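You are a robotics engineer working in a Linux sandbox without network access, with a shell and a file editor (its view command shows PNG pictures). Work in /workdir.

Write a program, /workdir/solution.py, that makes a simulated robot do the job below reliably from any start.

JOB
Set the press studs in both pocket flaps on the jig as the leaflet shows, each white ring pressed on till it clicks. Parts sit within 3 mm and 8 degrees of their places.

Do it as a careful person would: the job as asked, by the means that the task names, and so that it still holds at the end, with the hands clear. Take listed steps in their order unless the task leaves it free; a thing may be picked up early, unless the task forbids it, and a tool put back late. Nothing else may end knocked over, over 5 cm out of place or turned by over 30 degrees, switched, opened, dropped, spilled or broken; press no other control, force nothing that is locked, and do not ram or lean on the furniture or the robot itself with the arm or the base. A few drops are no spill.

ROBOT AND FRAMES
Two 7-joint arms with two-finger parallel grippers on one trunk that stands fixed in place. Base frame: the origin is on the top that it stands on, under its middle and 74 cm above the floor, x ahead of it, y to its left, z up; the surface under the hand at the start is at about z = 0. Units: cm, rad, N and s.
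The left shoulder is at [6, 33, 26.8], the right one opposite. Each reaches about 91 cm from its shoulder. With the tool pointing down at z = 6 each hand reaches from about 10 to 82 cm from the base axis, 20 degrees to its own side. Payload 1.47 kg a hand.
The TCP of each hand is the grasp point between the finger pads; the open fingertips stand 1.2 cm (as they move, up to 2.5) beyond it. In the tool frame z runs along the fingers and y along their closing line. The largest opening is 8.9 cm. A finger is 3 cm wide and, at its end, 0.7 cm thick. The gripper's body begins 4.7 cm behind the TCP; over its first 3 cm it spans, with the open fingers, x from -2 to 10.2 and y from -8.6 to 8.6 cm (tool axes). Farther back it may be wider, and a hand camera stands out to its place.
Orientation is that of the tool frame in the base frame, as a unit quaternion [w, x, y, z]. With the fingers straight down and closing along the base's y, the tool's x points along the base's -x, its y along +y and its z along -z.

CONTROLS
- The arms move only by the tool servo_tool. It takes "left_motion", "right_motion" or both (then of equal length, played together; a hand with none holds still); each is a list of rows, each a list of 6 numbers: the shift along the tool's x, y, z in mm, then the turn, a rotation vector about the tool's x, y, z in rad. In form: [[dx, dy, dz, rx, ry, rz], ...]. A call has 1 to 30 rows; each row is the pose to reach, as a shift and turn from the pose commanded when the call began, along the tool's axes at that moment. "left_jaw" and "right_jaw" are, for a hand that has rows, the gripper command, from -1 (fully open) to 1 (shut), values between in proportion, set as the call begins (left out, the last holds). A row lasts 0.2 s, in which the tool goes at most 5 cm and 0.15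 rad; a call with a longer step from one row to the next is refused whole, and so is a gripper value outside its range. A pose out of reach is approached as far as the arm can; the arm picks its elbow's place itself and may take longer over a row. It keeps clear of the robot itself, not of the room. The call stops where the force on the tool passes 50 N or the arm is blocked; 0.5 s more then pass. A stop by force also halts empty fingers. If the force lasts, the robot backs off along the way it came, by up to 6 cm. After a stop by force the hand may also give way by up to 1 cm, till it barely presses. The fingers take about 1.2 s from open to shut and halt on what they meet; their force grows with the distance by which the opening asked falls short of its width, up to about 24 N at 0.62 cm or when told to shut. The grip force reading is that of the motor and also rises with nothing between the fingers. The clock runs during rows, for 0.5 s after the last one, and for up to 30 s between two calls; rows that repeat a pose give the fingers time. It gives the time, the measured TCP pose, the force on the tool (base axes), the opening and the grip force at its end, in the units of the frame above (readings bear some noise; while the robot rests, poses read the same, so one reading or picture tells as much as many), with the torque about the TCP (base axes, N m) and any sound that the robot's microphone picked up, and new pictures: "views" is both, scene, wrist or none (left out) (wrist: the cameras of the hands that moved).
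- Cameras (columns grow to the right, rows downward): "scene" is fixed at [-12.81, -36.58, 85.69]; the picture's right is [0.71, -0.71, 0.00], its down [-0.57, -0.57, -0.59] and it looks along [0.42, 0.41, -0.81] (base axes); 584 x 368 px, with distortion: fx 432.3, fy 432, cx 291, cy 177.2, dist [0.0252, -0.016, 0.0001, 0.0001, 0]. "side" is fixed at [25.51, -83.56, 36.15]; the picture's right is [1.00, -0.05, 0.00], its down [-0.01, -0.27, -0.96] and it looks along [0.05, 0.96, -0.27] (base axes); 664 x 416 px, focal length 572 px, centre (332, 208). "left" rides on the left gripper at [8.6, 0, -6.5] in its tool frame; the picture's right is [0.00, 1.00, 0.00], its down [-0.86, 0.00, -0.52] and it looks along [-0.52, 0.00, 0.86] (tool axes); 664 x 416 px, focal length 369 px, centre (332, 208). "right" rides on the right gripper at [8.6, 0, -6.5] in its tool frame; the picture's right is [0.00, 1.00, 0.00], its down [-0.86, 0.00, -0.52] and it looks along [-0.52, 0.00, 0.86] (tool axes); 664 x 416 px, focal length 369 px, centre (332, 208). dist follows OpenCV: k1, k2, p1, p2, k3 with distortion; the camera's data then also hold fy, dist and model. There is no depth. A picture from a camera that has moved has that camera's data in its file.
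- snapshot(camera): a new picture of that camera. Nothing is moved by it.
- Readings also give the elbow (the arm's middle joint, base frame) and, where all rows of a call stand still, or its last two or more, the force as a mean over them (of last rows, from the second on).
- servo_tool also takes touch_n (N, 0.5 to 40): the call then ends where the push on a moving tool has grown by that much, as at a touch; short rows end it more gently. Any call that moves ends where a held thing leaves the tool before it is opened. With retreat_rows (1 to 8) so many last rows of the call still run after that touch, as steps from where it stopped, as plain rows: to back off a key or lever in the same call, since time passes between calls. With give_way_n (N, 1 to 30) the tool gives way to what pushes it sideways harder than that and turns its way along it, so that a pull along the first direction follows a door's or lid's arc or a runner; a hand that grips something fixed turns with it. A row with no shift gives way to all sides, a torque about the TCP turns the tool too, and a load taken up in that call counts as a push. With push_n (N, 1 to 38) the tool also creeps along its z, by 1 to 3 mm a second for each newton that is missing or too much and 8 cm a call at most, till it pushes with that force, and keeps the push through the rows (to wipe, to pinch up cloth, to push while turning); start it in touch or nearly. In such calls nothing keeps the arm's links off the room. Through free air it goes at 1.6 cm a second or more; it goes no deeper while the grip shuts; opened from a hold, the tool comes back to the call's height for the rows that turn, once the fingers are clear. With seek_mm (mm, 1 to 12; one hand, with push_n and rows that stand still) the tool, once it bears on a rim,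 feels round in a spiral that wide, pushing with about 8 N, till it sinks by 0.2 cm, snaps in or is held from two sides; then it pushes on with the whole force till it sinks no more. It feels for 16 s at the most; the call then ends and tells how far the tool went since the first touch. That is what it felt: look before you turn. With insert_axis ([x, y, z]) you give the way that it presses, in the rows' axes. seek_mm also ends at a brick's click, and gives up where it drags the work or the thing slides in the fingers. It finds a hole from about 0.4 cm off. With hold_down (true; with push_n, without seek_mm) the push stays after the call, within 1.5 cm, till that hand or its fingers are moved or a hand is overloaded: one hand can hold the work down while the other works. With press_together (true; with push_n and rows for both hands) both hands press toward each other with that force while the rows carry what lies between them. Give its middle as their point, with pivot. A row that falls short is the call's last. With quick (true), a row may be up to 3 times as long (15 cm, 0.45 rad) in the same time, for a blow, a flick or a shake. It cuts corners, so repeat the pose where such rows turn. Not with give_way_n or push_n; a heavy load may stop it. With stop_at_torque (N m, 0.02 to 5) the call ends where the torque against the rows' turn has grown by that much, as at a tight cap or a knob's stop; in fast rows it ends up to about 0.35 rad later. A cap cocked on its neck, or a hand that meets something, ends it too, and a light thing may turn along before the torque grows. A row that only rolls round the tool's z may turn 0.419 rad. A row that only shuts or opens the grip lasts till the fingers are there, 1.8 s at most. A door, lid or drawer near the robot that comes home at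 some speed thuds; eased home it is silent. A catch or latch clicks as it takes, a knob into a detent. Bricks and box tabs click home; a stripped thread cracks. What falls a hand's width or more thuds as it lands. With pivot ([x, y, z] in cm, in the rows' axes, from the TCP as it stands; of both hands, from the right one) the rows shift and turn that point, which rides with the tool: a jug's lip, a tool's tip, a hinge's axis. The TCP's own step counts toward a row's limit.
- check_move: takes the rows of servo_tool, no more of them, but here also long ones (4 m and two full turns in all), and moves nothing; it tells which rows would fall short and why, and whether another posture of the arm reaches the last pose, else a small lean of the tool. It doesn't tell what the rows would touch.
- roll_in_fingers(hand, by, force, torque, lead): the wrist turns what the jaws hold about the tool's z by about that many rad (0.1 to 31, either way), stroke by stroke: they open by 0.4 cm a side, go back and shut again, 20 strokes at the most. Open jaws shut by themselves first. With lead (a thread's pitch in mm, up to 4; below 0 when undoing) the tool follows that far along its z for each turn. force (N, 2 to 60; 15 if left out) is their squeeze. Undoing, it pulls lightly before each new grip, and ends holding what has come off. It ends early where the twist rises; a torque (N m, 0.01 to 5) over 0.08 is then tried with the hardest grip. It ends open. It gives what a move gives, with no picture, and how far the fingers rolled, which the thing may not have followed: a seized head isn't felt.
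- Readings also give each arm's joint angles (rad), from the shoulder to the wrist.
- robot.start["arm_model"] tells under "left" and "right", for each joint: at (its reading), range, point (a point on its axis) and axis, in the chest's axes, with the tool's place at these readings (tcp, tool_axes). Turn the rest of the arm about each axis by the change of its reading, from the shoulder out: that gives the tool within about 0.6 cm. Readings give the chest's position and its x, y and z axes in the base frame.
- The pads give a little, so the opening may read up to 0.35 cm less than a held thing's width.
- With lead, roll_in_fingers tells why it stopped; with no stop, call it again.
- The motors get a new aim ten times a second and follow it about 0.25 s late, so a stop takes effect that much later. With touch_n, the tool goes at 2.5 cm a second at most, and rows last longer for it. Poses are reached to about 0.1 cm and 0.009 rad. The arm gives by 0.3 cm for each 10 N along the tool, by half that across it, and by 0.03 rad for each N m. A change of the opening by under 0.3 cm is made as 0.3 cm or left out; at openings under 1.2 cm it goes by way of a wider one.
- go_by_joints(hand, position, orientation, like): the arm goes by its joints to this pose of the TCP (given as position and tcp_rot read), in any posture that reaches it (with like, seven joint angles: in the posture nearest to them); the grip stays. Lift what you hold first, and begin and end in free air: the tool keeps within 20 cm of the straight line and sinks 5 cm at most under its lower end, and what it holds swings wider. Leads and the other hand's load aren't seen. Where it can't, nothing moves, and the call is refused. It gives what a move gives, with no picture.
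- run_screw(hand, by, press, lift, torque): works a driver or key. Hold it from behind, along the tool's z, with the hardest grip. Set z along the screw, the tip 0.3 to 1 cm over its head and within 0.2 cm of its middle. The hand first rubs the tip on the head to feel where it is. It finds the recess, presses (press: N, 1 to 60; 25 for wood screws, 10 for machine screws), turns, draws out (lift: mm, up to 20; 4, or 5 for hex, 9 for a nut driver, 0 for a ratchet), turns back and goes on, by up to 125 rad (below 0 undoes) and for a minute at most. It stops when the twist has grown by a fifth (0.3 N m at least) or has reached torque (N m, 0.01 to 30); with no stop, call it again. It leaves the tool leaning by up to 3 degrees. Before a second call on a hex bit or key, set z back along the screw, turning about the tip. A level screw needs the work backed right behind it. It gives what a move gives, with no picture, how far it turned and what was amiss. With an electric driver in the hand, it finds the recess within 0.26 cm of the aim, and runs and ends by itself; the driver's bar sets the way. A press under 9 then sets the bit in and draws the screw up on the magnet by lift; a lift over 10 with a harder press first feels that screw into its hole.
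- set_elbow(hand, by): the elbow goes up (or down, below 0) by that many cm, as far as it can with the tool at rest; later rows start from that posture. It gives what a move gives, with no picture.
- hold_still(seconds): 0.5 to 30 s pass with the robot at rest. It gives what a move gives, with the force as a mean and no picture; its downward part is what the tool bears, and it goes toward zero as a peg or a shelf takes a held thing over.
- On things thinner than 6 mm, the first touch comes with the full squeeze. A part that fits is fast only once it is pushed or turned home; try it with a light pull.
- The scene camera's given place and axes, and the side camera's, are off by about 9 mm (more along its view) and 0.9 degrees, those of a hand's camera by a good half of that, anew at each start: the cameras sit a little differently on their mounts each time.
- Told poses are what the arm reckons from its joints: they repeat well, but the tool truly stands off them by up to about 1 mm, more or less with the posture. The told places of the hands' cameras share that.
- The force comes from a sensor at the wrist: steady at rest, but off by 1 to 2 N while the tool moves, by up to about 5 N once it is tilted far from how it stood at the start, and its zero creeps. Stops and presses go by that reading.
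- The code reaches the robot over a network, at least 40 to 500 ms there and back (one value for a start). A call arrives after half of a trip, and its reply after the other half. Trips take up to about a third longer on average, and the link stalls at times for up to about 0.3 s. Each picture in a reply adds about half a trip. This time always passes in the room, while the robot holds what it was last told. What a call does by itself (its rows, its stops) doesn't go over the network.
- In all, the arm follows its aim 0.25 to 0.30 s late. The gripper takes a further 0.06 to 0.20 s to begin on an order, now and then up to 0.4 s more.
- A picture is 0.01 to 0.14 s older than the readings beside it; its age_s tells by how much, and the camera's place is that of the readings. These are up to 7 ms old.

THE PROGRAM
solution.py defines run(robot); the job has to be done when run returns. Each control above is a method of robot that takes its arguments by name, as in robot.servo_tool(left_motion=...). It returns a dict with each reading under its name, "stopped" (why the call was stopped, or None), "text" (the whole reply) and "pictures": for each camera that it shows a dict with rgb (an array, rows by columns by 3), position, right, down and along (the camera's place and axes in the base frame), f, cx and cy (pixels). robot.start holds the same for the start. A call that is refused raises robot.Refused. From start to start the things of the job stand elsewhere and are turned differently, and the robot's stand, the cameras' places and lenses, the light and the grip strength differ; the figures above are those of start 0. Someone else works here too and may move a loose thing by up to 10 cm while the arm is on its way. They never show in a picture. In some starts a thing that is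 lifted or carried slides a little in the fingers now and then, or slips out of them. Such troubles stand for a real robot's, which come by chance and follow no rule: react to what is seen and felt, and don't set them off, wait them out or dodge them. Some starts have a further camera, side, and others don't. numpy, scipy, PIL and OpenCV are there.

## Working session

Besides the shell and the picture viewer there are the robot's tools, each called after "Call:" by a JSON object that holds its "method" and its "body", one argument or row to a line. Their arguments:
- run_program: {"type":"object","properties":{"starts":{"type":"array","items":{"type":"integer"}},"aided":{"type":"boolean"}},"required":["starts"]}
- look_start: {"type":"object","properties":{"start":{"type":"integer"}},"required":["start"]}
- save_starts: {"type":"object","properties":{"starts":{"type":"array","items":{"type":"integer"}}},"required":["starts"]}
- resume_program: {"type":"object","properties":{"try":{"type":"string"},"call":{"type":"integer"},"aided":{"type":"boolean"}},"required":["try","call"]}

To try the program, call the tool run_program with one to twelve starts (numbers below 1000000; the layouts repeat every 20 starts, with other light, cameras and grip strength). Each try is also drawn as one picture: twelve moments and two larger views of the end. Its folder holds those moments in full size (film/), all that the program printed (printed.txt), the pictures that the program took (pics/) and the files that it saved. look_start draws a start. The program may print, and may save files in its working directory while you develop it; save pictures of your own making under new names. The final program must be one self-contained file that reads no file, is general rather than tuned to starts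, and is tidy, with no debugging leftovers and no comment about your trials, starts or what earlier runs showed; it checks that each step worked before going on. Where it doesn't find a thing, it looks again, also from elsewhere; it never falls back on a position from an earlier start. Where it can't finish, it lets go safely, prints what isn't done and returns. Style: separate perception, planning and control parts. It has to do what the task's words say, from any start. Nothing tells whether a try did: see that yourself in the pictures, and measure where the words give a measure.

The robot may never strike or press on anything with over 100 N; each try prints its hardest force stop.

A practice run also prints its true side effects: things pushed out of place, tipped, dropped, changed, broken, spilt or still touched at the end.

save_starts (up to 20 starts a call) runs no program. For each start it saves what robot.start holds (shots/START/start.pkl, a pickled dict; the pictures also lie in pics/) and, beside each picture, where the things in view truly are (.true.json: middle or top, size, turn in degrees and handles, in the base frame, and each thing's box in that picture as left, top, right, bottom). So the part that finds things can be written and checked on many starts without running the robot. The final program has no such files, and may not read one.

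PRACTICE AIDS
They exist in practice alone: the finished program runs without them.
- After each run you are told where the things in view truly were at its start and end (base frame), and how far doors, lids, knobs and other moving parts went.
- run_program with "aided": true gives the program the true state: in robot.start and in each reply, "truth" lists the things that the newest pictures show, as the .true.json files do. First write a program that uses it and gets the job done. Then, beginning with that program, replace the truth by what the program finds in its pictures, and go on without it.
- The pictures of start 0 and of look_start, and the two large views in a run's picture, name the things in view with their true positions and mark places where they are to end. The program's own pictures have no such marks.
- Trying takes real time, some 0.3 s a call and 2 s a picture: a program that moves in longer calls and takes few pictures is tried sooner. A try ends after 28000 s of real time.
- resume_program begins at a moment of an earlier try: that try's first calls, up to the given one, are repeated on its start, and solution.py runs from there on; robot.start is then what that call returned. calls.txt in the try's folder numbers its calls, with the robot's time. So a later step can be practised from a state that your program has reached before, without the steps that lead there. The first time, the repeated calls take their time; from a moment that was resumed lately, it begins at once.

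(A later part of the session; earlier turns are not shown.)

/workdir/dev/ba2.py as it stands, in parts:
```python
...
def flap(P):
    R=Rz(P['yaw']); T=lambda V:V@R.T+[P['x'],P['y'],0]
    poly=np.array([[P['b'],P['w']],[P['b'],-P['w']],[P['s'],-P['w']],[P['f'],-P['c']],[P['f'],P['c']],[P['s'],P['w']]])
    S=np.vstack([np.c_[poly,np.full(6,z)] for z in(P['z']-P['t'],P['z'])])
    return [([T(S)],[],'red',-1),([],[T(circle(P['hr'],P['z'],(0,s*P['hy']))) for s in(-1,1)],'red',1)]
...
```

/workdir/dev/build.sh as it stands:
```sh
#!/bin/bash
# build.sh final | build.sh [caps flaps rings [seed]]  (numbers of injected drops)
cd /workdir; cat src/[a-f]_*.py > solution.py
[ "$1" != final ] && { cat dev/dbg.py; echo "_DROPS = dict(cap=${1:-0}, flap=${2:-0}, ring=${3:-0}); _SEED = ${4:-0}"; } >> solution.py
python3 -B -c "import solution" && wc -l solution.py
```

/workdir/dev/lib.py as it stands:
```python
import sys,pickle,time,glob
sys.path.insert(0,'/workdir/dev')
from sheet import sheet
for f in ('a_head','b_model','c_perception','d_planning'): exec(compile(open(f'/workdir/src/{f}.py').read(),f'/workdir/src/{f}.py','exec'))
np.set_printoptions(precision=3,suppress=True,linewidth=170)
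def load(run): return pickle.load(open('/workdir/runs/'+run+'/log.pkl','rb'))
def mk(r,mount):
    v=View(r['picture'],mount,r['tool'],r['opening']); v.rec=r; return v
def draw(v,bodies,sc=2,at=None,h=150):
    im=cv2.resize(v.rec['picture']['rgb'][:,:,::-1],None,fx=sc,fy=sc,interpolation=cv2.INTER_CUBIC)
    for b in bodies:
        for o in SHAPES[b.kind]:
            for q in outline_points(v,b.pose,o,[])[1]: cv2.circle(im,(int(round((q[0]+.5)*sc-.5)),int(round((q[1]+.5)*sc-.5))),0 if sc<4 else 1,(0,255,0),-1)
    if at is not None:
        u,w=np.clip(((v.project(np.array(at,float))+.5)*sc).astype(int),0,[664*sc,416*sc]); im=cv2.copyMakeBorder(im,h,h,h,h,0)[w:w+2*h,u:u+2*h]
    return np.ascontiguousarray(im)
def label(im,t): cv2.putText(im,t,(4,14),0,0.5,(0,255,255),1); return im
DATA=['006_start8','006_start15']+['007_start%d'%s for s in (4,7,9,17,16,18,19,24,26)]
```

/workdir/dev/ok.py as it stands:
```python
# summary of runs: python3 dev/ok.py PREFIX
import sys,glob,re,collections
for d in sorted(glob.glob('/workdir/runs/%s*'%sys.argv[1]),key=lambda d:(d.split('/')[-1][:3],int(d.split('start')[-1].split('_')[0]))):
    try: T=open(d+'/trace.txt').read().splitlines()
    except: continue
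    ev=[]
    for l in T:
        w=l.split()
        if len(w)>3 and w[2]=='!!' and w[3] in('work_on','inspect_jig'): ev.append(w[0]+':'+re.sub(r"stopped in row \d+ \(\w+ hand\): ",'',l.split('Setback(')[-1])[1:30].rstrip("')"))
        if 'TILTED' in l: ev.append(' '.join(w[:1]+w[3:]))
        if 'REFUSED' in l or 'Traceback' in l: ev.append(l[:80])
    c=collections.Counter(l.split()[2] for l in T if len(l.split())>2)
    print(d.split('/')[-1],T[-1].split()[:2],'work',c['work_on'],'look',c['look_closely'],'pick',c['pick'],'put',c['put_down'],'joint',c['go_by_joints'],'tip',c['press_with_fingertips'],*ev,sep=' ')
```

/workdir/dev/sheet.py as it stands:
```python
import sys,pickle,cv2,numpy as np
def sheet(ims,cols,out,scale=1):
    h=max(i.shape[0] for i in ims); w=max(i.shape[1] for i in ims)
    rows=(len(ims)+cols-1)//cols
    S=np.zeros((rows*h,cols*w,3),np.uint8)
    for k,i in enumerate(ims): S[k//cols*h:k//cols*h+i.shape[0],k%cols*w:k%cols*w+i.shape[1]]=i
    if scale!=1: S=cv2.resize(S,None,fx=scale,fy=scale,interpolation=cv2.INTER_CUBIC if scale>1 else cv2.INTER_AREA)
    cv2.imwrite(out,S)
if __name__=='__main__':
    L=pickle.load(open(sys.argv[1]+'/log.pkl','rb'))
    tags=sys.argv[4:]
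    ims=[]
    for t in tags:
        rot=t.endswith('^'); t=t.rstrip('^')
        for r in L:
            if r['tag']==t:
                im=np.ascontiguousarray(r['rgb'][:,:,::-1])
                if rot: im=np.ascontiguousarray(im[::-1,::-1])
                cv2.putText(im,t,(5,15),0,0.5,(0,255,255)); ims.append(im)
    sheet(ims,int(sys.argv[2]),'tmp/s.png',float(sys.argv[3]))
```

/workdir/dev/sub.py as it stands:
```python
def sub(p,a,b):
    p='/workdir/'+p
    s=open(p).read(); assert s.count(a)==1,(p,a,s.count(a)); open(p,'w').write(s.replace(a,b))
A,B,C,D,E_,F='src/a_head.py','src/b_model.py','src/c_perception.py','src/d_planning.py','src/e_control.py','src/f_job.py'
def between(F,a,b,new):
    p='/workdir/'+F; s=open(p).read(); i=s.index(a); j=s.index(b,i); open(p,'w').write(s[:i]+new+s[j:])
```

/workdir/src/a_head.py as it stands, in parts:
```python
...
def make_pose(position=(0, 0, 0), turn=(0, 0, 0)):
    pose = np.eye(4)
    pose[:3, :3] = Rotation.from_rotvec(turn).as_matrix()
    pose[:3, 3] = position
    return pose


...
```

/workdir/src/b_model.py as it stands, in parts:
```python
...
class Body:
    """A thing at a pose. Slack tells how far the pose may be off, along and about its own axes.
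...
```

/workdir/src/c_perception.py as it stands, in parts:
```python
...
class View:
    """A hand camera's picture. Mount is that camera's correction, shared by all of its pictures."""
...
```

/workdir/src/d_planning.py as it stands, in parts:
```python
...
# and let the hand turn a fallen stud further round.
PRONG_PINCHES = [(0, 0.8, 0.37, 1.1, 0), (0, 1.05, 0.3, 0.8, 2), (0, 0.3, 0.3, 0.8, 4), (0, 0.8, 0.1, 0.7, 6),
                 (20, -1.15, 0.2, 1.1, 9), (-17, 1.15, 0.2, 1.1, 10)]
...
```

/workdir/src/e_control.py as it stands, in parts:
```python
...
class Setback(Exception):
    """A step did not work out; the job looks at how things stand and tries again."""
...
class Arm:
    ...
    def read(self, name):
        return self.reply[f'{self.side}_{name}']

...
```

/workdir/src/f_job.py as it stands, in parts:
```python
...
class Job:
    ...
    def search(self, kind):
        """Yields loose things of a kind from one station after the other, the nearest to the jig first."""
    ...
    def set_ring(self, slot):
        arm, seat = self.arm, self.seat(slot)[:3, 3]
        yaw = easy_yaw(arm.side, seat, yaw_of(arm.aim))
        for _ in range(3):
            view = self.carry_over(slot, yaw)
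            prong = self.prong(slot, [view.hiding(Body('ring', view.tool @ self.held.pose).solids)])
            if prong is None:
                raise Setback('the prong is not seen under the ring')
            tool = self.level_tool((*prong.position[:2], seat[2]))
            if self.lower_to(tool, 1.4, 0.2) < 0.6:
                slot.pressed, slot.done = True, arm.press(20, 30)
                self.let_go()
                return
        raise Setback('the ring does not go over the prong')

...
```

Call:
{"method": "save_starts", "body": {
  "starts": [260,261,262,263,264,265,266,267,268,269,270,271,272,273,274,275,276,277,278,279]
}}

```text
shots/260: start.pkl, pics/000_scene.true.json, pics/000_right.true.json, pics/000_left.true.json, pics/000_side.true.json
shots/261: start.pkl, pics/000_scene.true.json, pics/000_right.true.json, pics/000_left.true.json, pics/000_side.true.json
shots/262: start.pkl, pics/000_scene.true.json, pics/000_right.true.json, pics/000_left.true.json, pics/000_side.true.json
shots/263: start.pkl, pics/000_scene.true.json, pics/000_right.true.json, pics/000_left.true.json, pics/000_side.true.json
shots/264: start.pkl, pics/000_scene.true.json, pics/000_right.true.json, pics/000_left.true.json, pics/000_side.true.json
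shots/265: start.pkl, pics/000_scene.true.json, pics/000_right.true.json, pics/000_left.true.json, pics/000_side.true.json
shots/266: start.pkl, pics/000_scene.true.json, pics/000_right.true.json, pics/000_left.true.json, pics/000_side.true.json
shots/267: start.pkl, pics/000_scene.true.json, pics/000_right.true.json, pics/000_left.true.json, pics/000_side.true.json
shots/268: start.pkl, pics/000_scene.true.json, pics/000_right.true.json, pics/000_left.true.json, pics/000_side.true.json
shots/269: start.pkl, pics/000_scene.true.json, pics/000_right.true.json, pics/000_left.true.json, pics/000_side.true.json
shots/270: start.pkl, pics/000_scene.true.json, pics/000_right.true.json, pics/000_left.true.json, pics/000_side.true.json
shots/271: start.pkl, pics/000_scene.true.json, pics/000_right.true.json, pics/000_left.true.json, pics/000_side.true.json
shots/272: start.pkl, pics/000_scene.true.json, pics/000_right.true.json, pics/000_left.true.json, pics/000_side.true.json
shots/273: start.pkl, pics/000_scene.true.json, pics/000_right.true.json, pics/000_left.true.json, pics/000_side.true.json
shots/274: start.pkl, pics/000_scene.true.json, pics/000_right.true.json, pics/000_left.true.json, pics/000_side.true.json
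shots/275: start.pkl, pics/000_scene.true.json, pics/000_right.true.json, pics/000_left.true.json, pics/000_side.true.json
shots/276: start.pkl, pics/000_scene.true.json, pics/000_right.true.json, pics/000_left.true.json, pics/000_side.true.json
shots/277: start.pkl, pics/000_scene.true.json, pics/000_right.true.json, pics/000_left.true.json, pics/000_side.true.json
shots/278: start.pkl, pics/000_scene.true.json, pics/000_right.true.json, pics/000_left.true.json, pics/000_side.true.json
shots/279: start.pkl, pics/000_scene.true.json, pics/000_right.true.json, pics/000_left.true.json, pics/000_side.true.json
```

Call:
{"method": "save_starts", "body": {
  "starts": [280,281,282,283,284,285,286,287,288,289,290,291,292,293,294,295,296,297,298,299]
}}

```text
shots/280: start.pkl, pics/000_scene.true.json, pics/000_right.true.json, pics/000_left.true.json, pics/000_side.true.json
shots/281: start.pkl, pics/000_scene.true.json, pics/000_right.true.json, pics/000_left.true.json, pics/000_side.true.json
shots/282: start.pkl, pics/000_scene.true.json, pics/000_right.true.json, pics/000_left.true.json, pics/000_side.true.json
shots/283: start.pkl, pics/000_scene.true.json, pics/000_right.true.json, pics/000_left.true.json, pics/000_side.true.json
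shots/284: start.pkl, pics/000_scene.true.json, pics/000_right.true.json, pics/000_left.true.json, pics/000_side.true.json
shots/285: start.pkl, pics/000_scene.true.json, pics/000_right.true.json, pics/000_left.true.json, pics/000_side.true.json
shots/286: start.pkl, pics/000_scene.true.json, pics/000_right.true.json, pics/000_left.true.json, pics/000_side.true.json
shots/287: start.pkl, pics/000_scene.true.json, pics/000_right.true.json, pics/000_left.true.json, pics/000_side.true.json
shots/288: start.pkl, pics/000_scene.true.json, pics/000_right.true.json, pics/000_left.true.json, pics/000_side.true.json
shots/289: start.pkl, pics/000_scene.true.json, pics/000_right.true.json, pics/000_left.true.json, pics/000_side.true.json
shots/290: start.pkl, pics/000_scene.true.json, pics/000_right.true.json, pics/000_left.true.json, pics/000_side.true.json
shots/291: start.pkl, pics/000_scene.true.json, pics/000_right.true.json, pics/000_left.true.json, pics/000_side.true.json
shots/292: start.pkl, pics/000_scene.true.json, pics/000_right.true.json, pics/000_left.true.json, pics/000_side.true.json
shots/293: start.pkl, pics/000_scene.true.json, pics/000_right.true.json, pics/000_left.true.json, pics/000_side.true.json
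shots/294: start.pkl, pics/000_scene.true.json, pics/000_right.true.json, pics/000_left.true.json, pics/000_side.true.json
shots/295: start.pkl, pics/000_scene.true.json, pics/000_right.true.json, pics/000_left.true.json, pics/000_side.true.json
shots/296: start.pkl, pics/000_scene.true.json, pics/000_right.true.json, pics/000_left.true.json, pics/000_side.true.json
shots/297: start.pkl, pics/000_scene.true.json, pics/000_right.true.json, pics/000_left.true.json, pics/000_side.true.json
shots/298: start.pkl, pics/000_scene.true.json, pics/000_right.true.json, pics/000_left.true.json, pics/000_side.true.json
shots/299: start.pkl, pics/000_scene.true.json, pics/000_right.true.json, pics/000_left.true.json, pics/000_side.true.json
```

```bash
cd /workdir/dev; cat > cam.py <<'EOF'
from lib import *
rows=[];ims={}
for s in range(200,300):
    S=pickle.load(open(f'/workdir/shots/{s}/start.pkl','rb'))
    for side in('right',):
        im=S['pictures'][side]['rgb'].astype(np.float32); ims[s]=im
        g=im.mean(2); v=View(S['pictures'][side],np.zeros(6),make_pose(S[side+'_position'],(0,np.pi,0)),8.89)
        m=np.median(im[:250].reshape(-1,3),0); top=np.percentile(g,97)
        gx=np.abs(cv2.Sobel(g,cv2.CV_32F,1,0)); gb=np.abs(cv2.Sobel(cv2.GaussianBlur(g,(0,0),2),cv2.CV_32F,1,0))
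        noise=np.median(np.abs(g-cv2.GaussianBlur(g,(0,0),1.5)))/g.mean()*100
        paper=np.median(im[g>np.percentile(g,80)],0)
        rows.append((s,top,np.log(paper[0]/paper[2]),np.log(paper[1]**2/paper[0]/paper[2]),np.percentile(gx,99.5)/np.percentile(gb,99.5),noise,(g>250).mean()*100,np.percentile(g,30)))
R=np.array(rows); pick=[]
for k,n in enumerate('top warm green sharp noise clip dark'.split(),1):
    o=R[np.argsort(R[:,k])]; print(n,' '.join('%d:%.2f'%(r[0],r[k]) for r in o[[0,1,2]]),'| %.2f |'%np.median(R[:,k]),' '.join('%d:%.2f'%(r[0],r[k]) for r in o[[-3,-2,-1]]))
    pick+=[int(o[0,0]),int(o[-1,0])]
pick=list(dict.fromkeys(pick))[:12]
sheet([label(cv2.resize(ims[s][:,:,::-1].astype(np.uint8),None,fx=.6,fy=.6,interpolation=cv2.INTER_AREA),str(s)) for s in pick],3,'/workdir/tmp/s.png',1)
EOF
python3 cam.py
```

```text
top 289:153.33 204:155.67 276:157.00 | 193.67 | 294:235.67 264:236.67 286:241.33
warm 289:-0.05 225:-0.02 245:0.01 | 0.13 | 243:0.25 213:0.31 297:0.60
green 297:-0.07 251:-0.02 257:-0.02 | 0.04 | 224:0.10 284:0.11 231:0.12
sharp 216:1.76 280:1.90 290:1.90 | 2.56 | 281:3.23 220:3.29 223:3.34
noise 261:0.41 259:0.43 287:0.44 | 0.74 | 226:1.48 200:1.54 289:1.64
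clip 200:0.00 201:0.00 205:0.00 | 0.00 | 223:0.06 262:0.09 286:0.15
dark 260:77.00 200:82.33 238:84.00 | 109.33 | 262:133.67 271:138.00 242:142.67
```

View /workdir/tmp/s.png

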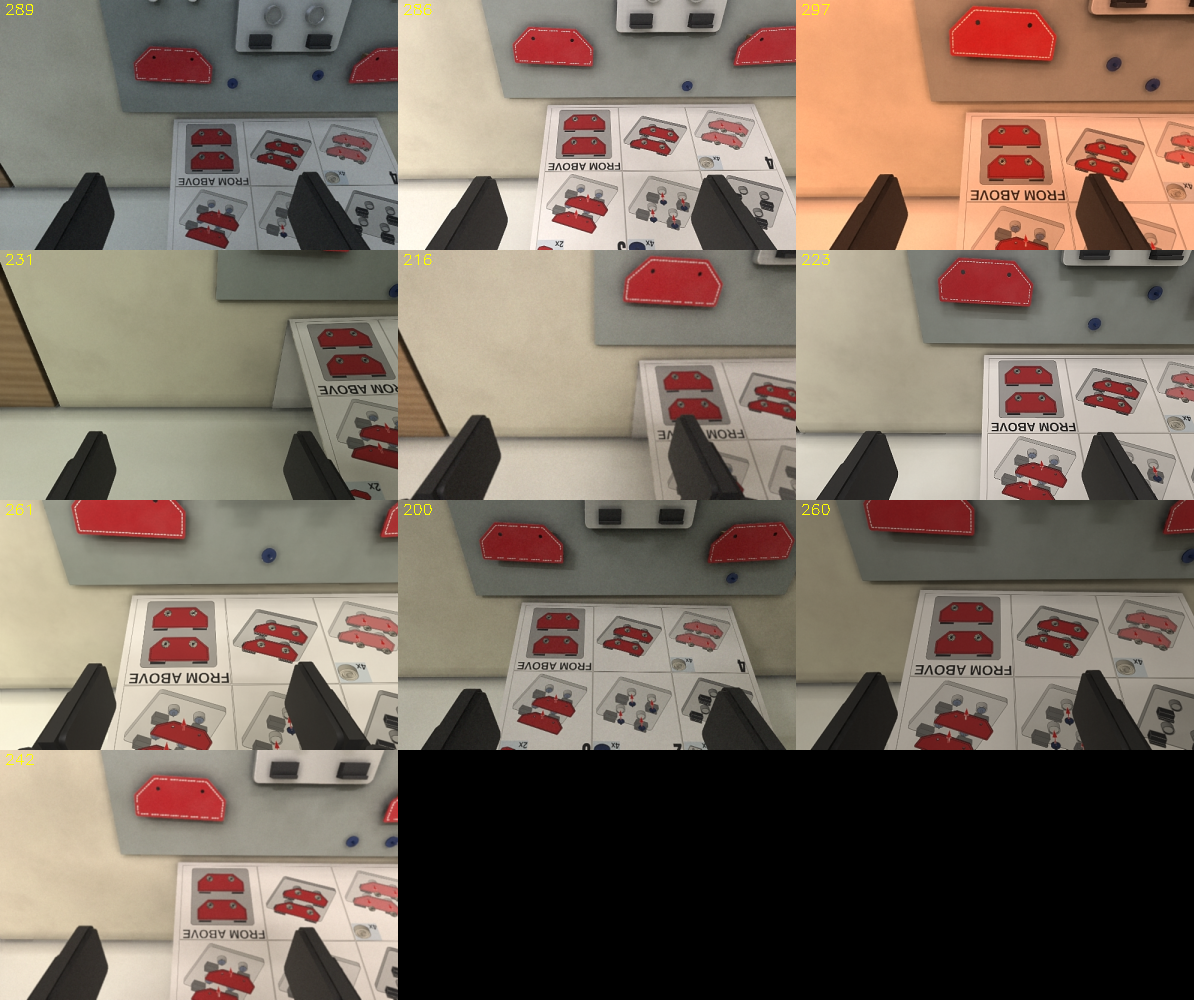

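```bash
cd /workdir/dev; python3 - <<'EOF'
from sub import *
sub(F,'''            if prong is None:
                raise Setback('the prong is not seen under the ring')''','''            if prong is None:
                next(flap for flap in self.flaps if flap.row == slot.row).done = False
                raise Setback('the prong is not seen under the ring')''')
EOF
./build.sh
```

```text
1618 solution.py
```

Call:
{"method": "run_program", "body": {
  "starts": [49,297,289,286,216,223,231]
}}

```text
start 49: the program ran to its end; ended at 656 s after 336 calls; force stops 0; side effects: none; picture: runs/030_start49/film.png
truly, at the start (base frame, cm): sewn pocket flap middle [42.2, 9.5, 2.4], turned -87.0 degrees; sewn pocket flap middle [42.2, -28.5, 2.4], turned -93.0 degrees; stud cap middle [19.2, 16.7, 1.0], turned 154.0 degrees; stud cap middle [16.5, -15.0, 0.7], turned 130.0 degrees; stud cap middle [44.5, -2.3, 1.6], turned 98.0 degrees; stud cap middle [46.0, -17.8, 1.6], turned 83.0 degrees; stud ring middle [25.7, -25.0, 1.9], turned -90.0 degrees; stud ring middle [25.7, -31.0, 1.9], turned -90.0 degrees; stud ring middle [31.7, -25.0, 1.9], turned -90.0 degrees; stud ring middle [31.7, -31.0, 1.9], turned -90.0 degrees; press stud leaflet middle [63.6, -8.2, 13.3], turned -90.0 degrees; press stud board middle [36.2, -9.5, 1.2], turned -90.0 degrees; stud jig middle [31.2, -9.5, 2.5], turned -90.0 degrees
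truly, at the end (base frame, cm): sewn pocket flap middle [35.8, -9.5, 3.8], turned -90.0 degrees; sewn pocket flap middle [27.2, -9.4, 3.8], turned -90.0 degrees; stud cap middle [26.0, -6.3, 4.0], turned -84.0 degrees; stud cap middle [34.5, -12.7, 4.0], turned 162.0 degrees; stud cap middle [34.5, -6.3, 4.0], turned 157.0 degrees; stud cap middle [26.0, -12.7, 4.0], turned 163.0 degrees; stud ring middle [34.5, -12.7, 4.3], turned -92.0 degrees; stud ring middle [26.0, -12.7, 4.3], turned -93.0 degrees; stud ring middle [34.5, -6.3, 4.3], turned -90.0 degrees; stud ring middle [26.0, -6.3, 4.3], turned -88.0 degrees; stud jig middle [31.2, -9.5, 2.5], turned -90.0 degrees; press stud board middle [36.2, -9.5, 1.2], turned -90.0 degrees; press stud leaflet middle [63.6, -8.2, 13.3], turned -90.0 degrees
All four press studs are set.

start 297: the program ran to its end; ended at 517 s after 353 calls; force stops 0; side effects: none; picture: runs/030_start297/film.png
truly, at the start (base frame, cm): sewn pocket flap middle [42.2, 19.5, 2.4], turned -87.0 degrees; sewn pocket flap middle [42.2, -18.5, 2.4], turned -93.0 degrees; stud cap middle [16.6, -6.2, 0.7], turned 104.0 degrees; stud cap middle [19.2, -15.2, 1.0], turned 40.0 degrees; stud cap middle [49.5, 3.8, 1.6], turned 51.0 degrees; stud cap middle [46.4, -2.8, 1.6], turned 147.0 degrees; stud ring middle [25.7, -15.0, 1.9], turned -90.0 degrees; stud ring middle [25.7, -21.0, 1.9], turned -90.0 degrees; stud ring middle [31.7, -15.0, 1.9], turned -90.0 degrees; stud ring middle [31.7, -21.0, 1.9], turned -90.0 degrees; press stud leaflet middle [64.2, -3.3, 13.3], turned -91.0 degrees; stud jig middle [31.2, 0.5, 2.5], turned -90.0 degrees; press stud board middle [36.2, 0.5, 1.2], turned -90.0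 degrees
truly, at the end (base frame, cm): sewn pocket flap middle [35.7, 0.5, 3.8], turned -90.0 degrees; sewn pocket flap middle [27.2, 0.5, 3.8], turned -90.0 degrees; stud cap middle [34.5, -2.7, 4.0], turned 128.0 degrees; stud cap middle [26.0, 3.7, 4.0], turned -165.0 degrees; stud cap middle [26.0, -2.6, 4.0], turned -131.0 degrees; stud cap middle [34.5, 3.8, 4.0], turned -143.0 degrees; stud ring middle [34.5, -2.7, 4.3], turned -90.0 degrees; stud ring middle [26.0, -2.6, 4.3], turned -86.0 degrees; stud ring middle [34.5, 3.8, 4.3], turned -87.0 degrees; stud ring middle [26.0, 3.7, 4.3], turned -93.0 degrees; stud jig middle [31.2, 0.5, 2.5], turned -90.0 degrees; press stud board middle [36.2, 0.5, 1.2], turned -90.0 degrees; press stud leaflet middle [64.2, -3.3, 13.3], turned -91.0 degrees
Trying again: stopped in row 7 (right hand): the held thing left the tool; the commanded pose is now the measured one
All four press studs are set.

start 289: the program ran to its end; ended at 594 s after 388 calls; force stops 0; side effects: none; picture: runs/030_start289/film.png
truly, at the start (base frame, cm): sewn pocket flap middle [42.2, 9.5, 2.4], turned -87.0 degrees; sewn pocket flap middle [42.2, -28.5, 2.4], turned -93.0 degrees; stud cap middle [19.2, 16.7, 1.0], turned 154.0 degrees; stud cap middle [16.5, -15.0, 0.7], turned 130.0 degrees; stud cap middle [44.5, -2.3, 1.6], turned 98.0 degrees; stud cap middle [46.0, -17.8, 1.6], turned 83.0 degrees; stud ring middle [25.7, -25.0, 1.9], turned -90.0 degrees; stud ring middle [25.7, -31.0, 1.9], turned -90.0 degrees; stud ring middle [31.7, -25.0, 1.9], turned -90.0 degrees; stud ring middle [31.7, -31.0, 1.9], turned -90.0 degrees; stud jig middle [31.2, -9.5, 2.5], turned -90.0 degrees; press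 stud board middle [36.2, -9.5, 1.2], turned -90.0 degrees; press stud leaflet middle [63.6, -8.2, 13.3], turned -90.0 degrees
truly, at the end (base frame, cm): sewn pocket flap middle [35.7, -9.5, 3.8], turned -90.0 degrees; sewn pocket flap middle [27.3, -9.4, 3.8], turned -89.0 degrees; stud cap middle [26.0, -6.3, 4.0], turned 2.0 degrees; stud cap middle [34.5, -12.7, 4.0], turned 160.0 degrees; stud cap middle [34.5, -6.3, 4.0], turned -152.0 degrees; stud cap middle [26.0, -12.7, 4.0], turned 144.0 degrees; stud ring middle [34.5, -12.7, 4.3], turned -93.0 degrees; stud ring middle [26.0, -12.7, 4.3], turned -94.0 degrees; stud ring middle [34.5, -6.3, 4.3], turned -90.0 degrees; stud ring middle [26.0, -6.3, 4.3], turned -87.0 degrees; stud jig middle [31.2, -9.5, 2.5], turned -90.0 degrees; press stud board middle [36.2, -9.5, 1.2], turned -90.0 degrees; press stud leaflet middle [63.6, -8.2, 13.3], turned -90.0 degrees
Trying again: stopped in row 14 (right hand): the held thing left the tool; the commanded pose is now the measured one
Trying again: stopped in row 7 (right hand): the held thing left the tool; the commanded pose is now the measured one
Trying again: stopped in row 3 (right hand): the held thing left the tool; the commanded pose is now the measured one
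All four press studs are set.

start 286: the program ran to its end; ended at 548 s after 339 calls; force stops 0; side effects: none; picture: runs/030_start286/film.png
truly, at the start (base frame, cm): sewn pocket flap middle [37.2, 19.5, 2.4], turned -87.0 degrees; sewn pocket flap middle [37.2, -18.5, 2.4], turned -93.0 degrees; stud cap middle [17.1, 21.7, 1.6], turned 28.0 degrees; stud cap middle [13.4, 5.0, 0.7], turned 40.0 degrees; stud cap middle [28.6, 20.8, 1.6], turned 140.0 degrees; stud cap middle [44.8, 6.1, 1.6], turned 151.0 degrees; stud ring middle [20.7, -15.0, 1.9], turned -90.0 degrees; stud ring middle [20.7, -21.0, 1.9], turned -90.0 degrees; stud ring middle [26.7, -15.0, 1.9], turned -90.0 degrees; stud ring middle [26.7, -21.0, 1.9], turned -90.0 degrees; press stud leaflet middle [58.6, -0.2, 13.3], turned -90.0 degrees; stud jig middle [26.2, 0.5, 2.5], turned -90.0 degrees; press stud board middle [31.2, 0.5, 1.2], turned -90.0 degrees
truly, at the end (base frame, cm): sewn pocket flap middle [22.1, 0.6, 3.8], turned -90.0 degrees; sewn pocket flap middle [30.6, 0.4, 3.8], turned -91.0 degrees; stud cap middle [21.0, -2.6, 4.0], turned -111.0 degrees; stud cap middle [21.0, 3.8, 4.0], turned 122.0 degrees; stud cap middle [29.4, -2.7, 4.0], turned 176.0 degrees; stud cap middle [29.5, 3.7, 4.0], turned -149.0 degrees; stud ring middle [29.4, -2.7, 4.3], turned -93.0 degrees; stud ring middle [21.0, -2.6, 4.3], turned -90.0 degrees; stud ring middle [29.5, 3.7, 4.3], turned -88.0 degrees; stud ring middle [21.0, 3.8, 4.3], turned -90.0 degrees; stud jig middle [26.2, 0.5, 2.5], turned -90.0 degrees; press stud board middle [31.2, 0.5, 1.2], turned -90.0 degrees; press stud leaflet middle [58.6, -0.2, 13.3], turned -90.0 degrees
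Trying again: the cap is not in the fingers
All four press studs are set.

start 216: the program ran to its end; ended at 522 s after 342 calls; force stops 0; side effects: none; picture: runs/030_start216/film.png
truly, at the start (base frame, cm): sewn pocket flap middle [42.2, 4.5, 2.4], turned -87.0 degrees; sewn pocket flap middle [42.2, -33.5, 2.4], turned -93.0 degrees; stud cap middle [18.1, 6.3, 0.7], turned 149.0 degrees; stud cap middle [19.1, -22.8, 0.7], turned -34.0 degrees; stud cap middle [51.4, 2.2, 1.6], turned -163.0 degrees; stud cap middle [45.2, -11.2, 1.6], turned 83.0 degrees; stud ring middle [25.7, -30.0, 1.9], turned -90.0 degrees; stud ring middle [25.7, -36.0, 1.9], turned -90.0 degrees; stud ring middle [31.7, -30.0, 1.9], turned -90.0 degrees; stud ring middle [31.7, -36.0, 1.9], turned -90.0 degrees; press stud leaflet middle [64.6, -15.6, 13.3], turned -89.0 degrees; press stud board middle [36.2, -14.5, 1.2], turned -90.0 degrees; stud jig middle [31.2, -14.5, 2.5], turned -90.0 degrees
truly, at the end (base frame, cm): sewn pocket flap middle [35.5, -14.5, 3.8], turned -90.0 degrees; sewn pocket flap middle [27.2, -14.5, 3.8], turned -90.0 degrees; stud cap middle [26.0, -17.7, 4.0], turned -77.0 degrees; stud cap middle [26.0, -11.3, 4.0], turned 144.0 degrees; stud cap middle [34.3, -17.7, 4.0], turned -180.0 degrees; stud cap middle [34.4, -11.3, 4.0], turned 148.0 degrees; stud ring middle [34.3, -17.7, 4.3], turned -90.0 degrees; stud ring middle [26.0, -17.7, 4.3], turned -87.0 degrees; stud ring middle [34.4, -11.3, 4.3], turned -90.0 degrees; stud ring middle [26.0, -11.3, 4.3], turned -93.0 degrees; stud jig middle [31.2, -14.5, 2.5], turned -90.0 degrees; press stud board middle [36.2, -14.5, 1.2], turned -90.0 degrees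; press stud leaflet middle [64.6, -15.6, 13.3], turned -89.0 degrees
Trying again: the cap is not in the fingers
All four press studs are set.

start 223: the program ran to its end; ended at 535 s after 332 calls; force stops 0; side effects: none; picture: runs/030_start223/film.png
truly, at the start (base frame, cm): sewn pocket flap middle [37.2, 14.5, 2.4], turned -87.0 degrees; sewn pocket flap middle [37.2, -23.5, 2.4], turned -93.0 degrees; stud cap middle [17.7, 16.0, 1.6], turned -172.0 degrees; stud cap middle [25.0, 17.5, 1.6], turned 23.0 degrees; stud cap middle [43.6, -6.1, 1.6], turned -19.0 degrees; stud cap middle [38.8, 1.9, 1.6], turned 1.0 degrees; stud ring middle [20.7, -20.0, 1.9], turned -90.0 degrees; stud ring middle [20.7, -26.0, 1.9], turned -90.0 degrees; stud ring middle [26.7, -20.0, 1.9], turned -90.0 degrees; stud ring middle [26.7, -26.0, 1.9], turned -90.0 degrees; press stud leaflet middle [59.1, -3.1, 13.3], turned -90.0 degrees; press stud board middle [31.2, -4.5, 1.2], turned -90.0 degrees; stud jig middle [26.2, -4.5, 2.5], turned -90.0 degrees
truly, at the end (base frame, cm): sewn pocket flap middle [22.2, -4.5, 3.8], turned -90.0 degrees; sewn pocket flap middle [30.5, -4.5, 3.8], turned -89.0 degrees; stud cap middle [21.0, -7.7, 4.0], turned -132.0 degrees; stud cap middle [21.0, -1.3, 4.0], turned -158.0 degrees; stud cap middle [29.3, -7.7, 4.0], turned 43.0 degrees; stud cap middle [29.3, -1.3, 4.0], turned 61.0 degrees; stud ring middle [21.0, -1.3, 4.3], turned -93.0 degrees; stud ring middle [21.0, -7.7, 4.3], turned -93.0 degrees; stud ring middle [29.3, -1.3, 4.3], turned -89.0 degrees; stud ring middle [29.3, -7.7, 4.3], turned -88.0 degrees; stud jig middle [26.2, -4.5, 2.5], turned -90.0 degrees; press stud board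 middle [31.2, -4.5, 1.2], turned -90.0 degrees; press stud leaflet middle [59.1, -3.1, 13.3], turned -90.0 degrees
Trying again: stopped in row 4 (right hand): the held thing left the tool; the commanded pose is now the measured one
All four press studs are set.

start 231: the program ran to its end; ended at 516 s after 335 calls; force stops 0; side effects: none; picture: runs/030_start231/film.png
truly, at the start (base frame, cm): sewn pocket flap middle [37.2, 9.5, 2.4], turned -87.0 degrees; sewn pocket flap middle [37.2, -28.5, 2.4], turned -93.0 degrees; stud cap middle [17.9, 2.4, 1.6], turned 131.0 degrees; stud cap middle [24.4, 17.3, 1.6], turned -85.0 degrees; stud cap middle [46.1, 0.0, 1.6], turned 120.0 degrees; stud cap middle [45.7, -12.0, 1.6], turned -176.0 degrees; stud ring middle [20.7, -25.0, 1.9], turned -90.0 degrees; stud ring middle [20.7, -31.0, 1.9], turned -90.0 degrees; stud ring middle [26.7, -25.0, 1.9], turned -90.0 degrees; stud ring middle [26.7, -31.0, 1.9], turned -90.0 degrees; press stud leaflet middle [59.3, -5.9, 13.3], turned -88.0 degrees; press stud board middle [31.2, -9.5, 1.2], turned -90.0 degrees; stud jig middle [26.2, -9.5, 2.5], turned -90.0 degrees
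truly, at the end (base frame, cm): sewn pocket flap middle [30.6, -9.4, 3.8], turned -90.0 degrees; sewn pocket flap middle [22.2, -9.5, 3.8], turned -90.0 degrees; stud cap middle [21.1, -6.3, 4.0], turned -168.0 degrees; stud cap middle [21.1, -12.7, 4.0], turned -47.0 degrees; stud cap middle [29.4, -12.6, 4.0], turned 148.0 degrees; stud cap middle [29.4, -6.3, 4.0], turned -89.0 degrees; stud ring middle [21.1, -6.3, 4.3], turned -92.0 degrees; stud ring middle [21.1, -12.7, 4.3], turned -92.0 degrees; stud ring middle [29.4, -6.3, 4.3], turned -90.0 degrees; stud ring middle [29.4, -12.6, 4.3], turned -88.0 degrees; stud jig middle [26.2, -9.5, 2.5], turned -90.0 degrees; press stud board middle [31.2, -9.5, 1.2], turned -90.0 degrees; press stud leaflet middle [59.3, -5.9, 13.3], turned -88.0 degrees
Trying again: stopped in row 8 (right hand): the held thing left the tool; the commanded pose is now the measured one
All four press studs are set.
```

```bash
cd /workdir; python3 dev/ok.py 030; for r in 024_start40 024_start43 024_start45 030_start286 030_start216; do echo == $r; grep -B4 -A0 "!! pick" runs/$r/trace.txt | sed -e 's/ el \[[^]]*\]//' | cut -c1-150; grep -A22 "!! pick" runs/$r/trace.txt | grep "take <" | head -1; done; cat > dev/marg.py <<'EOF'
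# lowest supports by context: marg.py PREFIX
import sys,glob,re,collections
for d in sorted(glob.glob('/workdir/runs/%s*'%sys.argv[1])):
    T=open(d+'/trace.txt').read().splitlines(); R=collections.defaultdict(list); ctx=''
    for l in T:
        w=l.split()
        if len(w)<3: continue
        if w[2] in('inspect_jig','pick','carry_over','look_closely','work_on','fetch'): ctx=w[2][:4]
        m=re.search(r'<(\w+) .*?sup ([\d.]+)>',l)
        if m and w[2] in('refind','fit') or m and w[2]=='->' and ctx=='look':
            s=float(m[2]); k=ctx+'.'+m[1]
            if ctx=='work' or (k in('insp.cap','insp.flap') and s<0.55): R['no.'+m[1]].append(-s)
            else: R[k].append(s)
    print(d.split('/')[-1],' '.join('%s %.2f'%(k,abs(min(x))) for k,x in R.items() if (min(x)<0.8 if k[:2]!='no' else min(x)<-0.35)))
EOF
python3 dev/marg.py 024;python3 dev/marg.py 030
```

```text
030_start49 ['335', '650'] work 10 look 11 pick 11 put 1 joint 3 tip 0
030_start216 ['341', '518'] work 11 look 11 pick 11 put 0 joint 8 tip 0 137:the cap is not in the fingers
030_start223 ['331', '531'] work 11 look 11 pick 11 put 0 joint 8 tip 0 143:the held thing left the tool;
030_start231 ['334', '512'] work 11 look 11 pick 11 put 0 joint 7 tip 0 117:the held thing left the tool;
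030_start286 ['338', '544'] work 11 look 11 pick 11 put 0 joint 7 tip 0 89:the cap is not in the fingers
030_start289 ['387', '590'] work 12 look 13 pick 13 put 1 joint 5 tip 0 34:the held thing left the tool; 55:the held thing left the tool; 264:the held thing left the tool;
030_start297 ['352', '514'] work 11 look 12 pick 12 put 1 joint 5 tip 0 317:the held thing left the tool;
== 024_start40
 53    75     -> <cap [43.74 13.93  1.18] yaw -0 tilt 0.0 sup 1.00>
 54    75    pick <cap [43.74 13.93  1.18] yaw -0 tilt 0.0 sup 1.00> <grasp [44.14 13.24  3.87] y-60 l-0 open 1.6 cost 0.0>
 56    78     refind [v16] <cap [43.73 13.95  1.17] yaw -0 tilt 0.0 sup 1.00> step [-0.02  0.01 -0.    0.    0.    0.  ]
 58    82     servo_tool right [44.12, 13.23, 3.83] F [-0.4, -0.1, -0.1] w 0.0 20.3  None 
 58    82     !! pick Setback('the cap is not in the fingers')
 68    96   take <cap [43.44 22.51  1.15] yaw -0 tilt 0.0 sup 0.00>
== 024_start43
123   204     -> <cap [17.65 15.96  1.14] yaw -0 tilt 0.0 sup 1.00>
124   204    pick <cap [17.65 15.96  1.14] yaw -0 tilt 0.0 sup 1.00> <grasp [18.27 15.44  3.84] y-40 l-0 open 1.6 cost 0.0>
126   207     refind [v35] <cap [17.66 15.92  1.14] yaw -0 tilt 0.0 sup 1.00> step [ 0.   -0.03 -0.    0.    0.    0.  ]
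128   212     servo_tool right [18.28, 15.43, 3.86] F [0.2, 0.3, -0.3] w 0.0 19.2  None 
128   212     !! pick Setback('the cap is not in the fingers')
141   230   take <cap [19.25 23.07  1.15] yaw -0 tilt 0.0 sup 0.00>
== 024_start45
 27    42     -> <cap [49.1   1.04  1.13] yaw -0 tilt 0.0 sup 1.00>
 28    42    pick <cap [49.1   1.04  1.13] yaw -0 tilt 0.0 sup 1.00> <grasp [49.37  0.28  3.82] y-70 l-0 open 1.6 cost 0.0>
 30    45     refind [v9] <cap [49.1   1.05  1.13] yaw -0 tilt 0.0 sup 1.00> step [ 0.    0.01 -0.    0.    0.    0.  ]
 32    50     servo_tool right [49.39, 0.36, 3.85] F [0.1, -0.5, -0.5] w 0.0 23.1  None 
 32    50     !! pick Setback('the cap is not in the fingers')
 42    65   take <cap [43.01 -1.9   1.15] yaw -0 tilt 0.0 sup 0.00>
== 030_start286
 83   126     -> <cap [13.4   5.04  0.28] yaw -0 tilt 0.0 sup 1.00>
 84   126    pick <cap [13.4   5.04  0.28] yaw -0 tilt 0.0 sup 1.00> <grasp [12.7   4.64  2.97] y-150 l-0 open 1.6 cost 0.0>
 87   132     refind [v24] <cap [13.36  5.01  0.28] yaw -0 tilt 0.0 sup 1.00> step [-0.04 -0.02  0.    0.    0.    0.  ]
 89   138     servo_tool right [12.72, 4.57, 2.98] F [0.1, 0.1, 0.5] w 0.0 22.6  None 
 89   138     !! pick Setback('the cap is not in the fingers')
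102   157   take <cap [8.5  8.82 0.25] yaw -0 tilt 0.0 sup 0.00>
== 030_start216
131   201     -> <cap [18.07  6.4   0.17] yaw -0 tilt 0.0 sup 1.00>
132   201    pick <cap [18.07  6.4   0.17] yaw -0 tilt 0.0 sup 1.00> <grasp [17.56  5.78  2.86] y-130 l-0 open 1.6 cost 0.0>
135   209     refind [v37] <cap [17.97  6.37  0.17] yaw -0 tilt 0.0 sup 1.00> step [-0.11 -0.03  0.    0.    0.    0.  ]
137   214     servo_tool right [17.43, 5.79, 2.92] F [-0.6, 0.3, 2.1] w 1.47 23.5  None 
137   214     !! pick Setback('the cap is not in the fingers')
150   232   take <cap [18.06  6.47  0.25] yaw -0 tilt 0.0 sup 0.00>
024_start40 insp.jig 0.73 carr.cap 0.42 insp.flap 0.67 carr.ring 0.62 fetc.jig 0.63
024_start41 insp.jig 0.79 insp.flap 0.73 carr.ring 0.50 fetc.jig 0.34
024_start42 insp.jig 0.47 insp.flap 0.72 carr.ring 0.54
024_start43 insp.jig 0.69 insp.flap 0.73 carr.ring 0.58 fetc.jig 0.28
024_start44 insp.jig 0.70 insp.flap 0.72 carr.ring 0.57
024_start45 insp.jig 0.62 carr.cap 0.58 fetc.jig 0.37 insp.flap 0.68 carr.ring 0.58
024_start46 insp.jig 0.76 no.cap 0.37 pick.cap 0.00 insp.flap 0.69 carr.ring 0.61 fetc.jig 0.19
024_start47 insp.jig 0.43 insp.flap 0.77 carr.ring 0.67
024_start48 insp.jig 0.57 insp.flap 0.64 carr.ring 0.60 fetc.jig 0.44
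024_start49 insp.jig 0.76 insp.cap 0.55 no.cap 0.54 carr.cap 0.67 insp.prong 0.77 carr.ring 0.67 carr.prong 0.27
030_start216 insp.jig 0.74 fetc.jig 0.34 insp.flap 0.69 carr.ring 0.57
030_start223 insp.jig 0.53 insp.flap 0.72 carr.ring 0.56 fetc.jig 0.37
030_start231 insp.jig 0.67 no.cap 0.44 insp.flap 0.77 carr.ring 0.69 fetc.jig 0.63
030_start286 insp.jig 0.53 insp.flap 0.72 carr.ring 0.62 fetc.jig 0.54
030_start289 insp.jig 0.75 insp.flap 0.76 carr.ring 0.64
030_start297 insp.cap 0.58 insp.flap 0.69 carr.ring 0.67
030_start49 insp.jig 0.75 insp.cap 0.56 no.cap 0.54 insp.flap 0.78 carr.ring 0.66
```

```bash
cd /workdir; cat > dev/t22.py <<'EOF'
import sys,glob,re,numpy as np
Z=[];J=[];C=[]
for d in sorted(glob.glob('/workdir/runs/01[2-9]*')+glob.glob('/workdir/runs/0[2-9]*')):
    try: T=open(d+'/trace.txt').read().splitlines()
    except: continue
    for i,l in enumerate(T):
        if re.search(r' carry_over .* cap',l) and 'refind' in T[i+1]:
            g=[x for x in T[i+1:i+6] if ' grip ' in x]
            if g: Z.append(float(g[0].split('[')[1].split(']')[0].split()[2]))
            C.append((float(re.search(r'sup ([\d.]+)',T[i+1])[1]),d[14:],re.search(r'v\d+',T[i+1])[0],T[i+1].split('step')[1]))
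        if re.search(r' fit \[.*<jig',l) and ' fit ' not in T[i+1]: J.append((float(re.search(r'sup ([\d.]+)',l)[1]),d[14:],l.split()[0]))
print(len(Z),np.percentile(Z,[0,1,5,25,50,75,95,99,100]))
print(sorted(J)[:12]); [print(c) for c in sorted(C)[:10]]
EOF
python3 dev/t22.py; cd dev; python3 - <<'EOF'
from lib import *
ims=[]
for run in ('024_start40','024_start45','024_start49'):
    L=load(run)['views']
    for i,r in enumerate(L):
        if r['tag']=='carry_over' and r['bodies'][0][0]=='cap' and r['bodies'][0][2]<0.7:
            k,p,s=r['bodies'][0]; ims.append(label(draw(mk(r,r['mount']),[Body(k,p)],4,p[:3,3],200),'%s v%d %.2f'%(run,i,s)))
sheet(ims,3,'/workdir/tmp/s.png',1)
EOF
```

```text
66 [2.5    2.5455 2.5725 2.69   2.75   2.8075 2.8775 2.95   2.95  ]
[(0.11, '016_start14', '366'), (0.24, '018_start21', '371'), (0.43, '012_start6', '17'), (0.43, '018_start21', '461'), (0.44, '018_start21', '391'), (0.45, '018_start21', '401'), (0.46, '018_start21', '451'), (0.47, '018_start21', '381'), (0.47, '018_start21', '431'), (0.47, '018_start21', '441'), (0.48, '018_start21', '411'), (0.48, '018_start21', '421')]
(0.42, '024_start40', 'v39', ' [ 0.   -0.    0.13  0.    0.   -0.  ]')
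(0.58, '024_start45', 'v28', ' [ 0.01  0.    0.17 -0.    0.    0.  ]')
(0.67, '024_start49', 'v10', ' [ 0.    0.    0.07 -0.    0.    0.  ]')
(0.83, '024_start46', 'v10', ' [ 0.    0.01  0.08  0.    0.   -0.  ]')
(0.83, '030_start231', 'v17', ' [-0.   -0.   -0.01 -0.    0.    0.  ]')
(0.86, '030_start297', 'v10', ' [ 0.    0.    0.07 -0.   -0.   -0.  ]')
(0.86, '030_start49', 'v30', ' [ 0.    0.02  0.04 -0.    0.    0.  ]')
(0.89, '030_start297', 'v39', ' [-0.   -0.   -0.07 -0.   -0.    0.  ]')
(0.92, '024_start40', 'v10', ' [ 0.    0.    0.07 -0.    0.   -0.  ]')
(0.92, '024_start41', 'v32', ' [ 0.   -0.    0.11  0.    0.    0.  ]')
```

View /workdir/tmp/s.png

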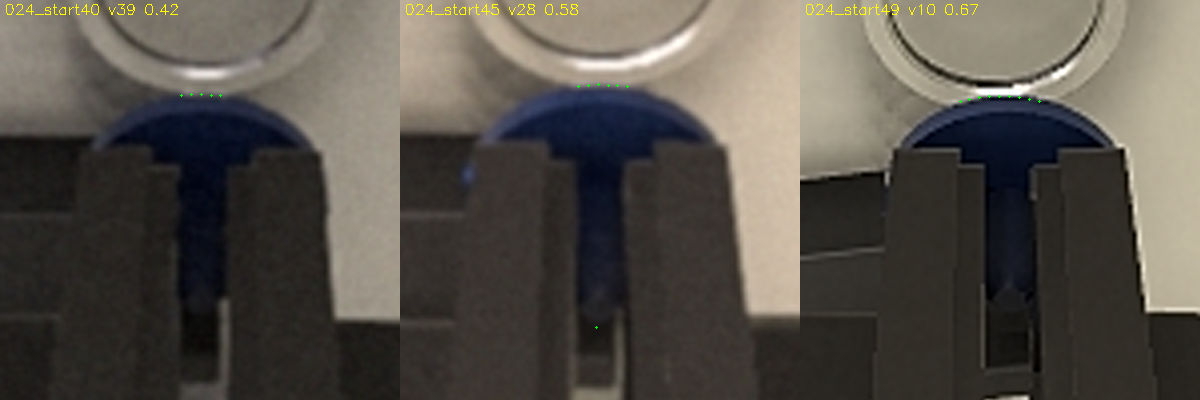

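```bash
cd /workdir/dev; python3 - <<'EOF'
from sub import *
sub(D,"PRONG_PINCHES = [(0, 0.8, 0.37, 1.1, 0),","PRONG_PINCHES = [(0, 0.9, 0.32, 1.1, 0),")
EOF
cd ..; for r in 22 24 31 35; do echo == $r; cat runs/023_start$r/printed.txt | cut -c1-150 | tail -3; grep -n "state" runs/023_start$r/trace.txt | tail -8 | head -2 | cut -c1-150; grep "look_closely" -A12 runs/023_start$r/trace.txt | grep -- "-> <ring" | tail -3; done; sed -n '600,603p' runs/023_start22/calls.txt | cut -c1-200
```

```text
== 22
1 calls 285 372 []
2 calls 376 425 []
STUCK ['the fingers met something be', 'the fingers met something be', 'a ring had to be pushed free', 'a ring had to be pushed free', 'a ring had to 
407:434   731  state ccccffrrr- jig [31.27  0.53  0.  ] y-0 l0 mount [-0.28 -0.39  0.19 -0.17 -0.76 -0.51]
427:455   773  state ccccffrrr- jig [31.27  0.53  0.  ] y-0 l0 mount [-0.28 -0.39  0.19 -0.17 -0.76 -0.51]
544   941    -> <ring [31.81 -1.69  2.56] yaw -0 tilt 180.0 sup 0.87>
597  1042    -> <ring [31.74 -1.66  2.69] yaw 0 tilt 178.5 sup 0.88>
650  1145    -> <ring [31.79 -1.69  2.59] yaw -0 tilt 180.0 sup 0.83>
== 24
0 calls 340 355 []
1 calls 359 379 []
STUCK ['no ring could be taken', 'a ring had to be pushed free', 'a ring had to be pushed free', 'a ring had to be pushed free', 'no ring could be tak
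369:388   614  state ccccffrrr- jig [31.26 -4.45  0.  ] y0 l0 mount [-0.05  0.34 -0.14  0.28 -0.44 -0.06]
399:449   722  state ccccffrrr- jig [31.26 -4.45  0.  ] y0 l0 mount [-0.05  0.34 -0.14  0.28 -0.44 -0.06]
602   986    -> <ring [30.75 -2.65  3.2 ] yaw 1 tilt 91.8 sup 0.71>
663  1094    -> <ring [30.75 -2.65  3.2 ] yaw 1 tilt 92.2 sup 0.77>
724  1203    -> <ring [30.76 -2.62  3.22] yaw 1 tilt 91.7 sup 0.76>
== 31
2 calls 334 354 []
3 calls 359 382 []
STUCK ['a ring had to be pushed free', 'no ring could be taken', 'a ring had to be pushed free', 'no ring could be taken', 'no ring could be taken', '
378:391   576  state ccccffrrr- jig [26.17 -9.56  0.  ] y0 l0 mount [ 0.15  0.28 -1.22  1.62 -0.37 -0.14]
407:450   680  state ccccffrrr- jig [26.18 -9.55  0.  ] y0 l0 mount [ 0.15  0.28 -1.22  1.62 -0.37 -0.14]
486   742    -> <ring [ 26.74 -14.47   2.7 ] yaw -0 tilt 0.0 sup 0.76>
539   826    -> <ring [ 26.79 -14.51   2.63] yaw -0 tilt 0.0 sup 0.78>
721  1150    -> <ring [ 26.7  -12.85   2.74] yaw 133 tilt 7.1 sup 0.84>
== 35
8 calls 597 617 []
9 calls 621 673 []
STUCK ['no ring could be taken', 'no ring could be taken', 'no ring could be taken', 'no ring could be taken', 'no ring could be taken', 'no ring coul
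610:682  1236  state ccccffrrr- jig [31.22  5.49  0.  ] y-0 l0 mount [-0.05 -0.04  0.58  0.38 -0.4   0.69]
626:715  1302  state ccccffrrr- jig [31.22  5.48  0.  ] y-0 l0 mount [-0.05 -0.04  0.58  0.38 -0.4   0.69]
611  1099    -> <ring [27.76  9.36  4.25] yaw -0 tilt 0.0 sup 0.99>
644  1156    -> <ring [24.1  16.28  1.84] yaw -46 tilt 88.6 sup 0.86>
666  1203    -> <ring [43.87 -2.84  1.23] yaw -0 tilt 0.0 sup 0.93>
600 1049.6 s snapshot
601 1050.3 s check_move
602 1055.3 s servo_tool
603 1055.5 s snapshot
```

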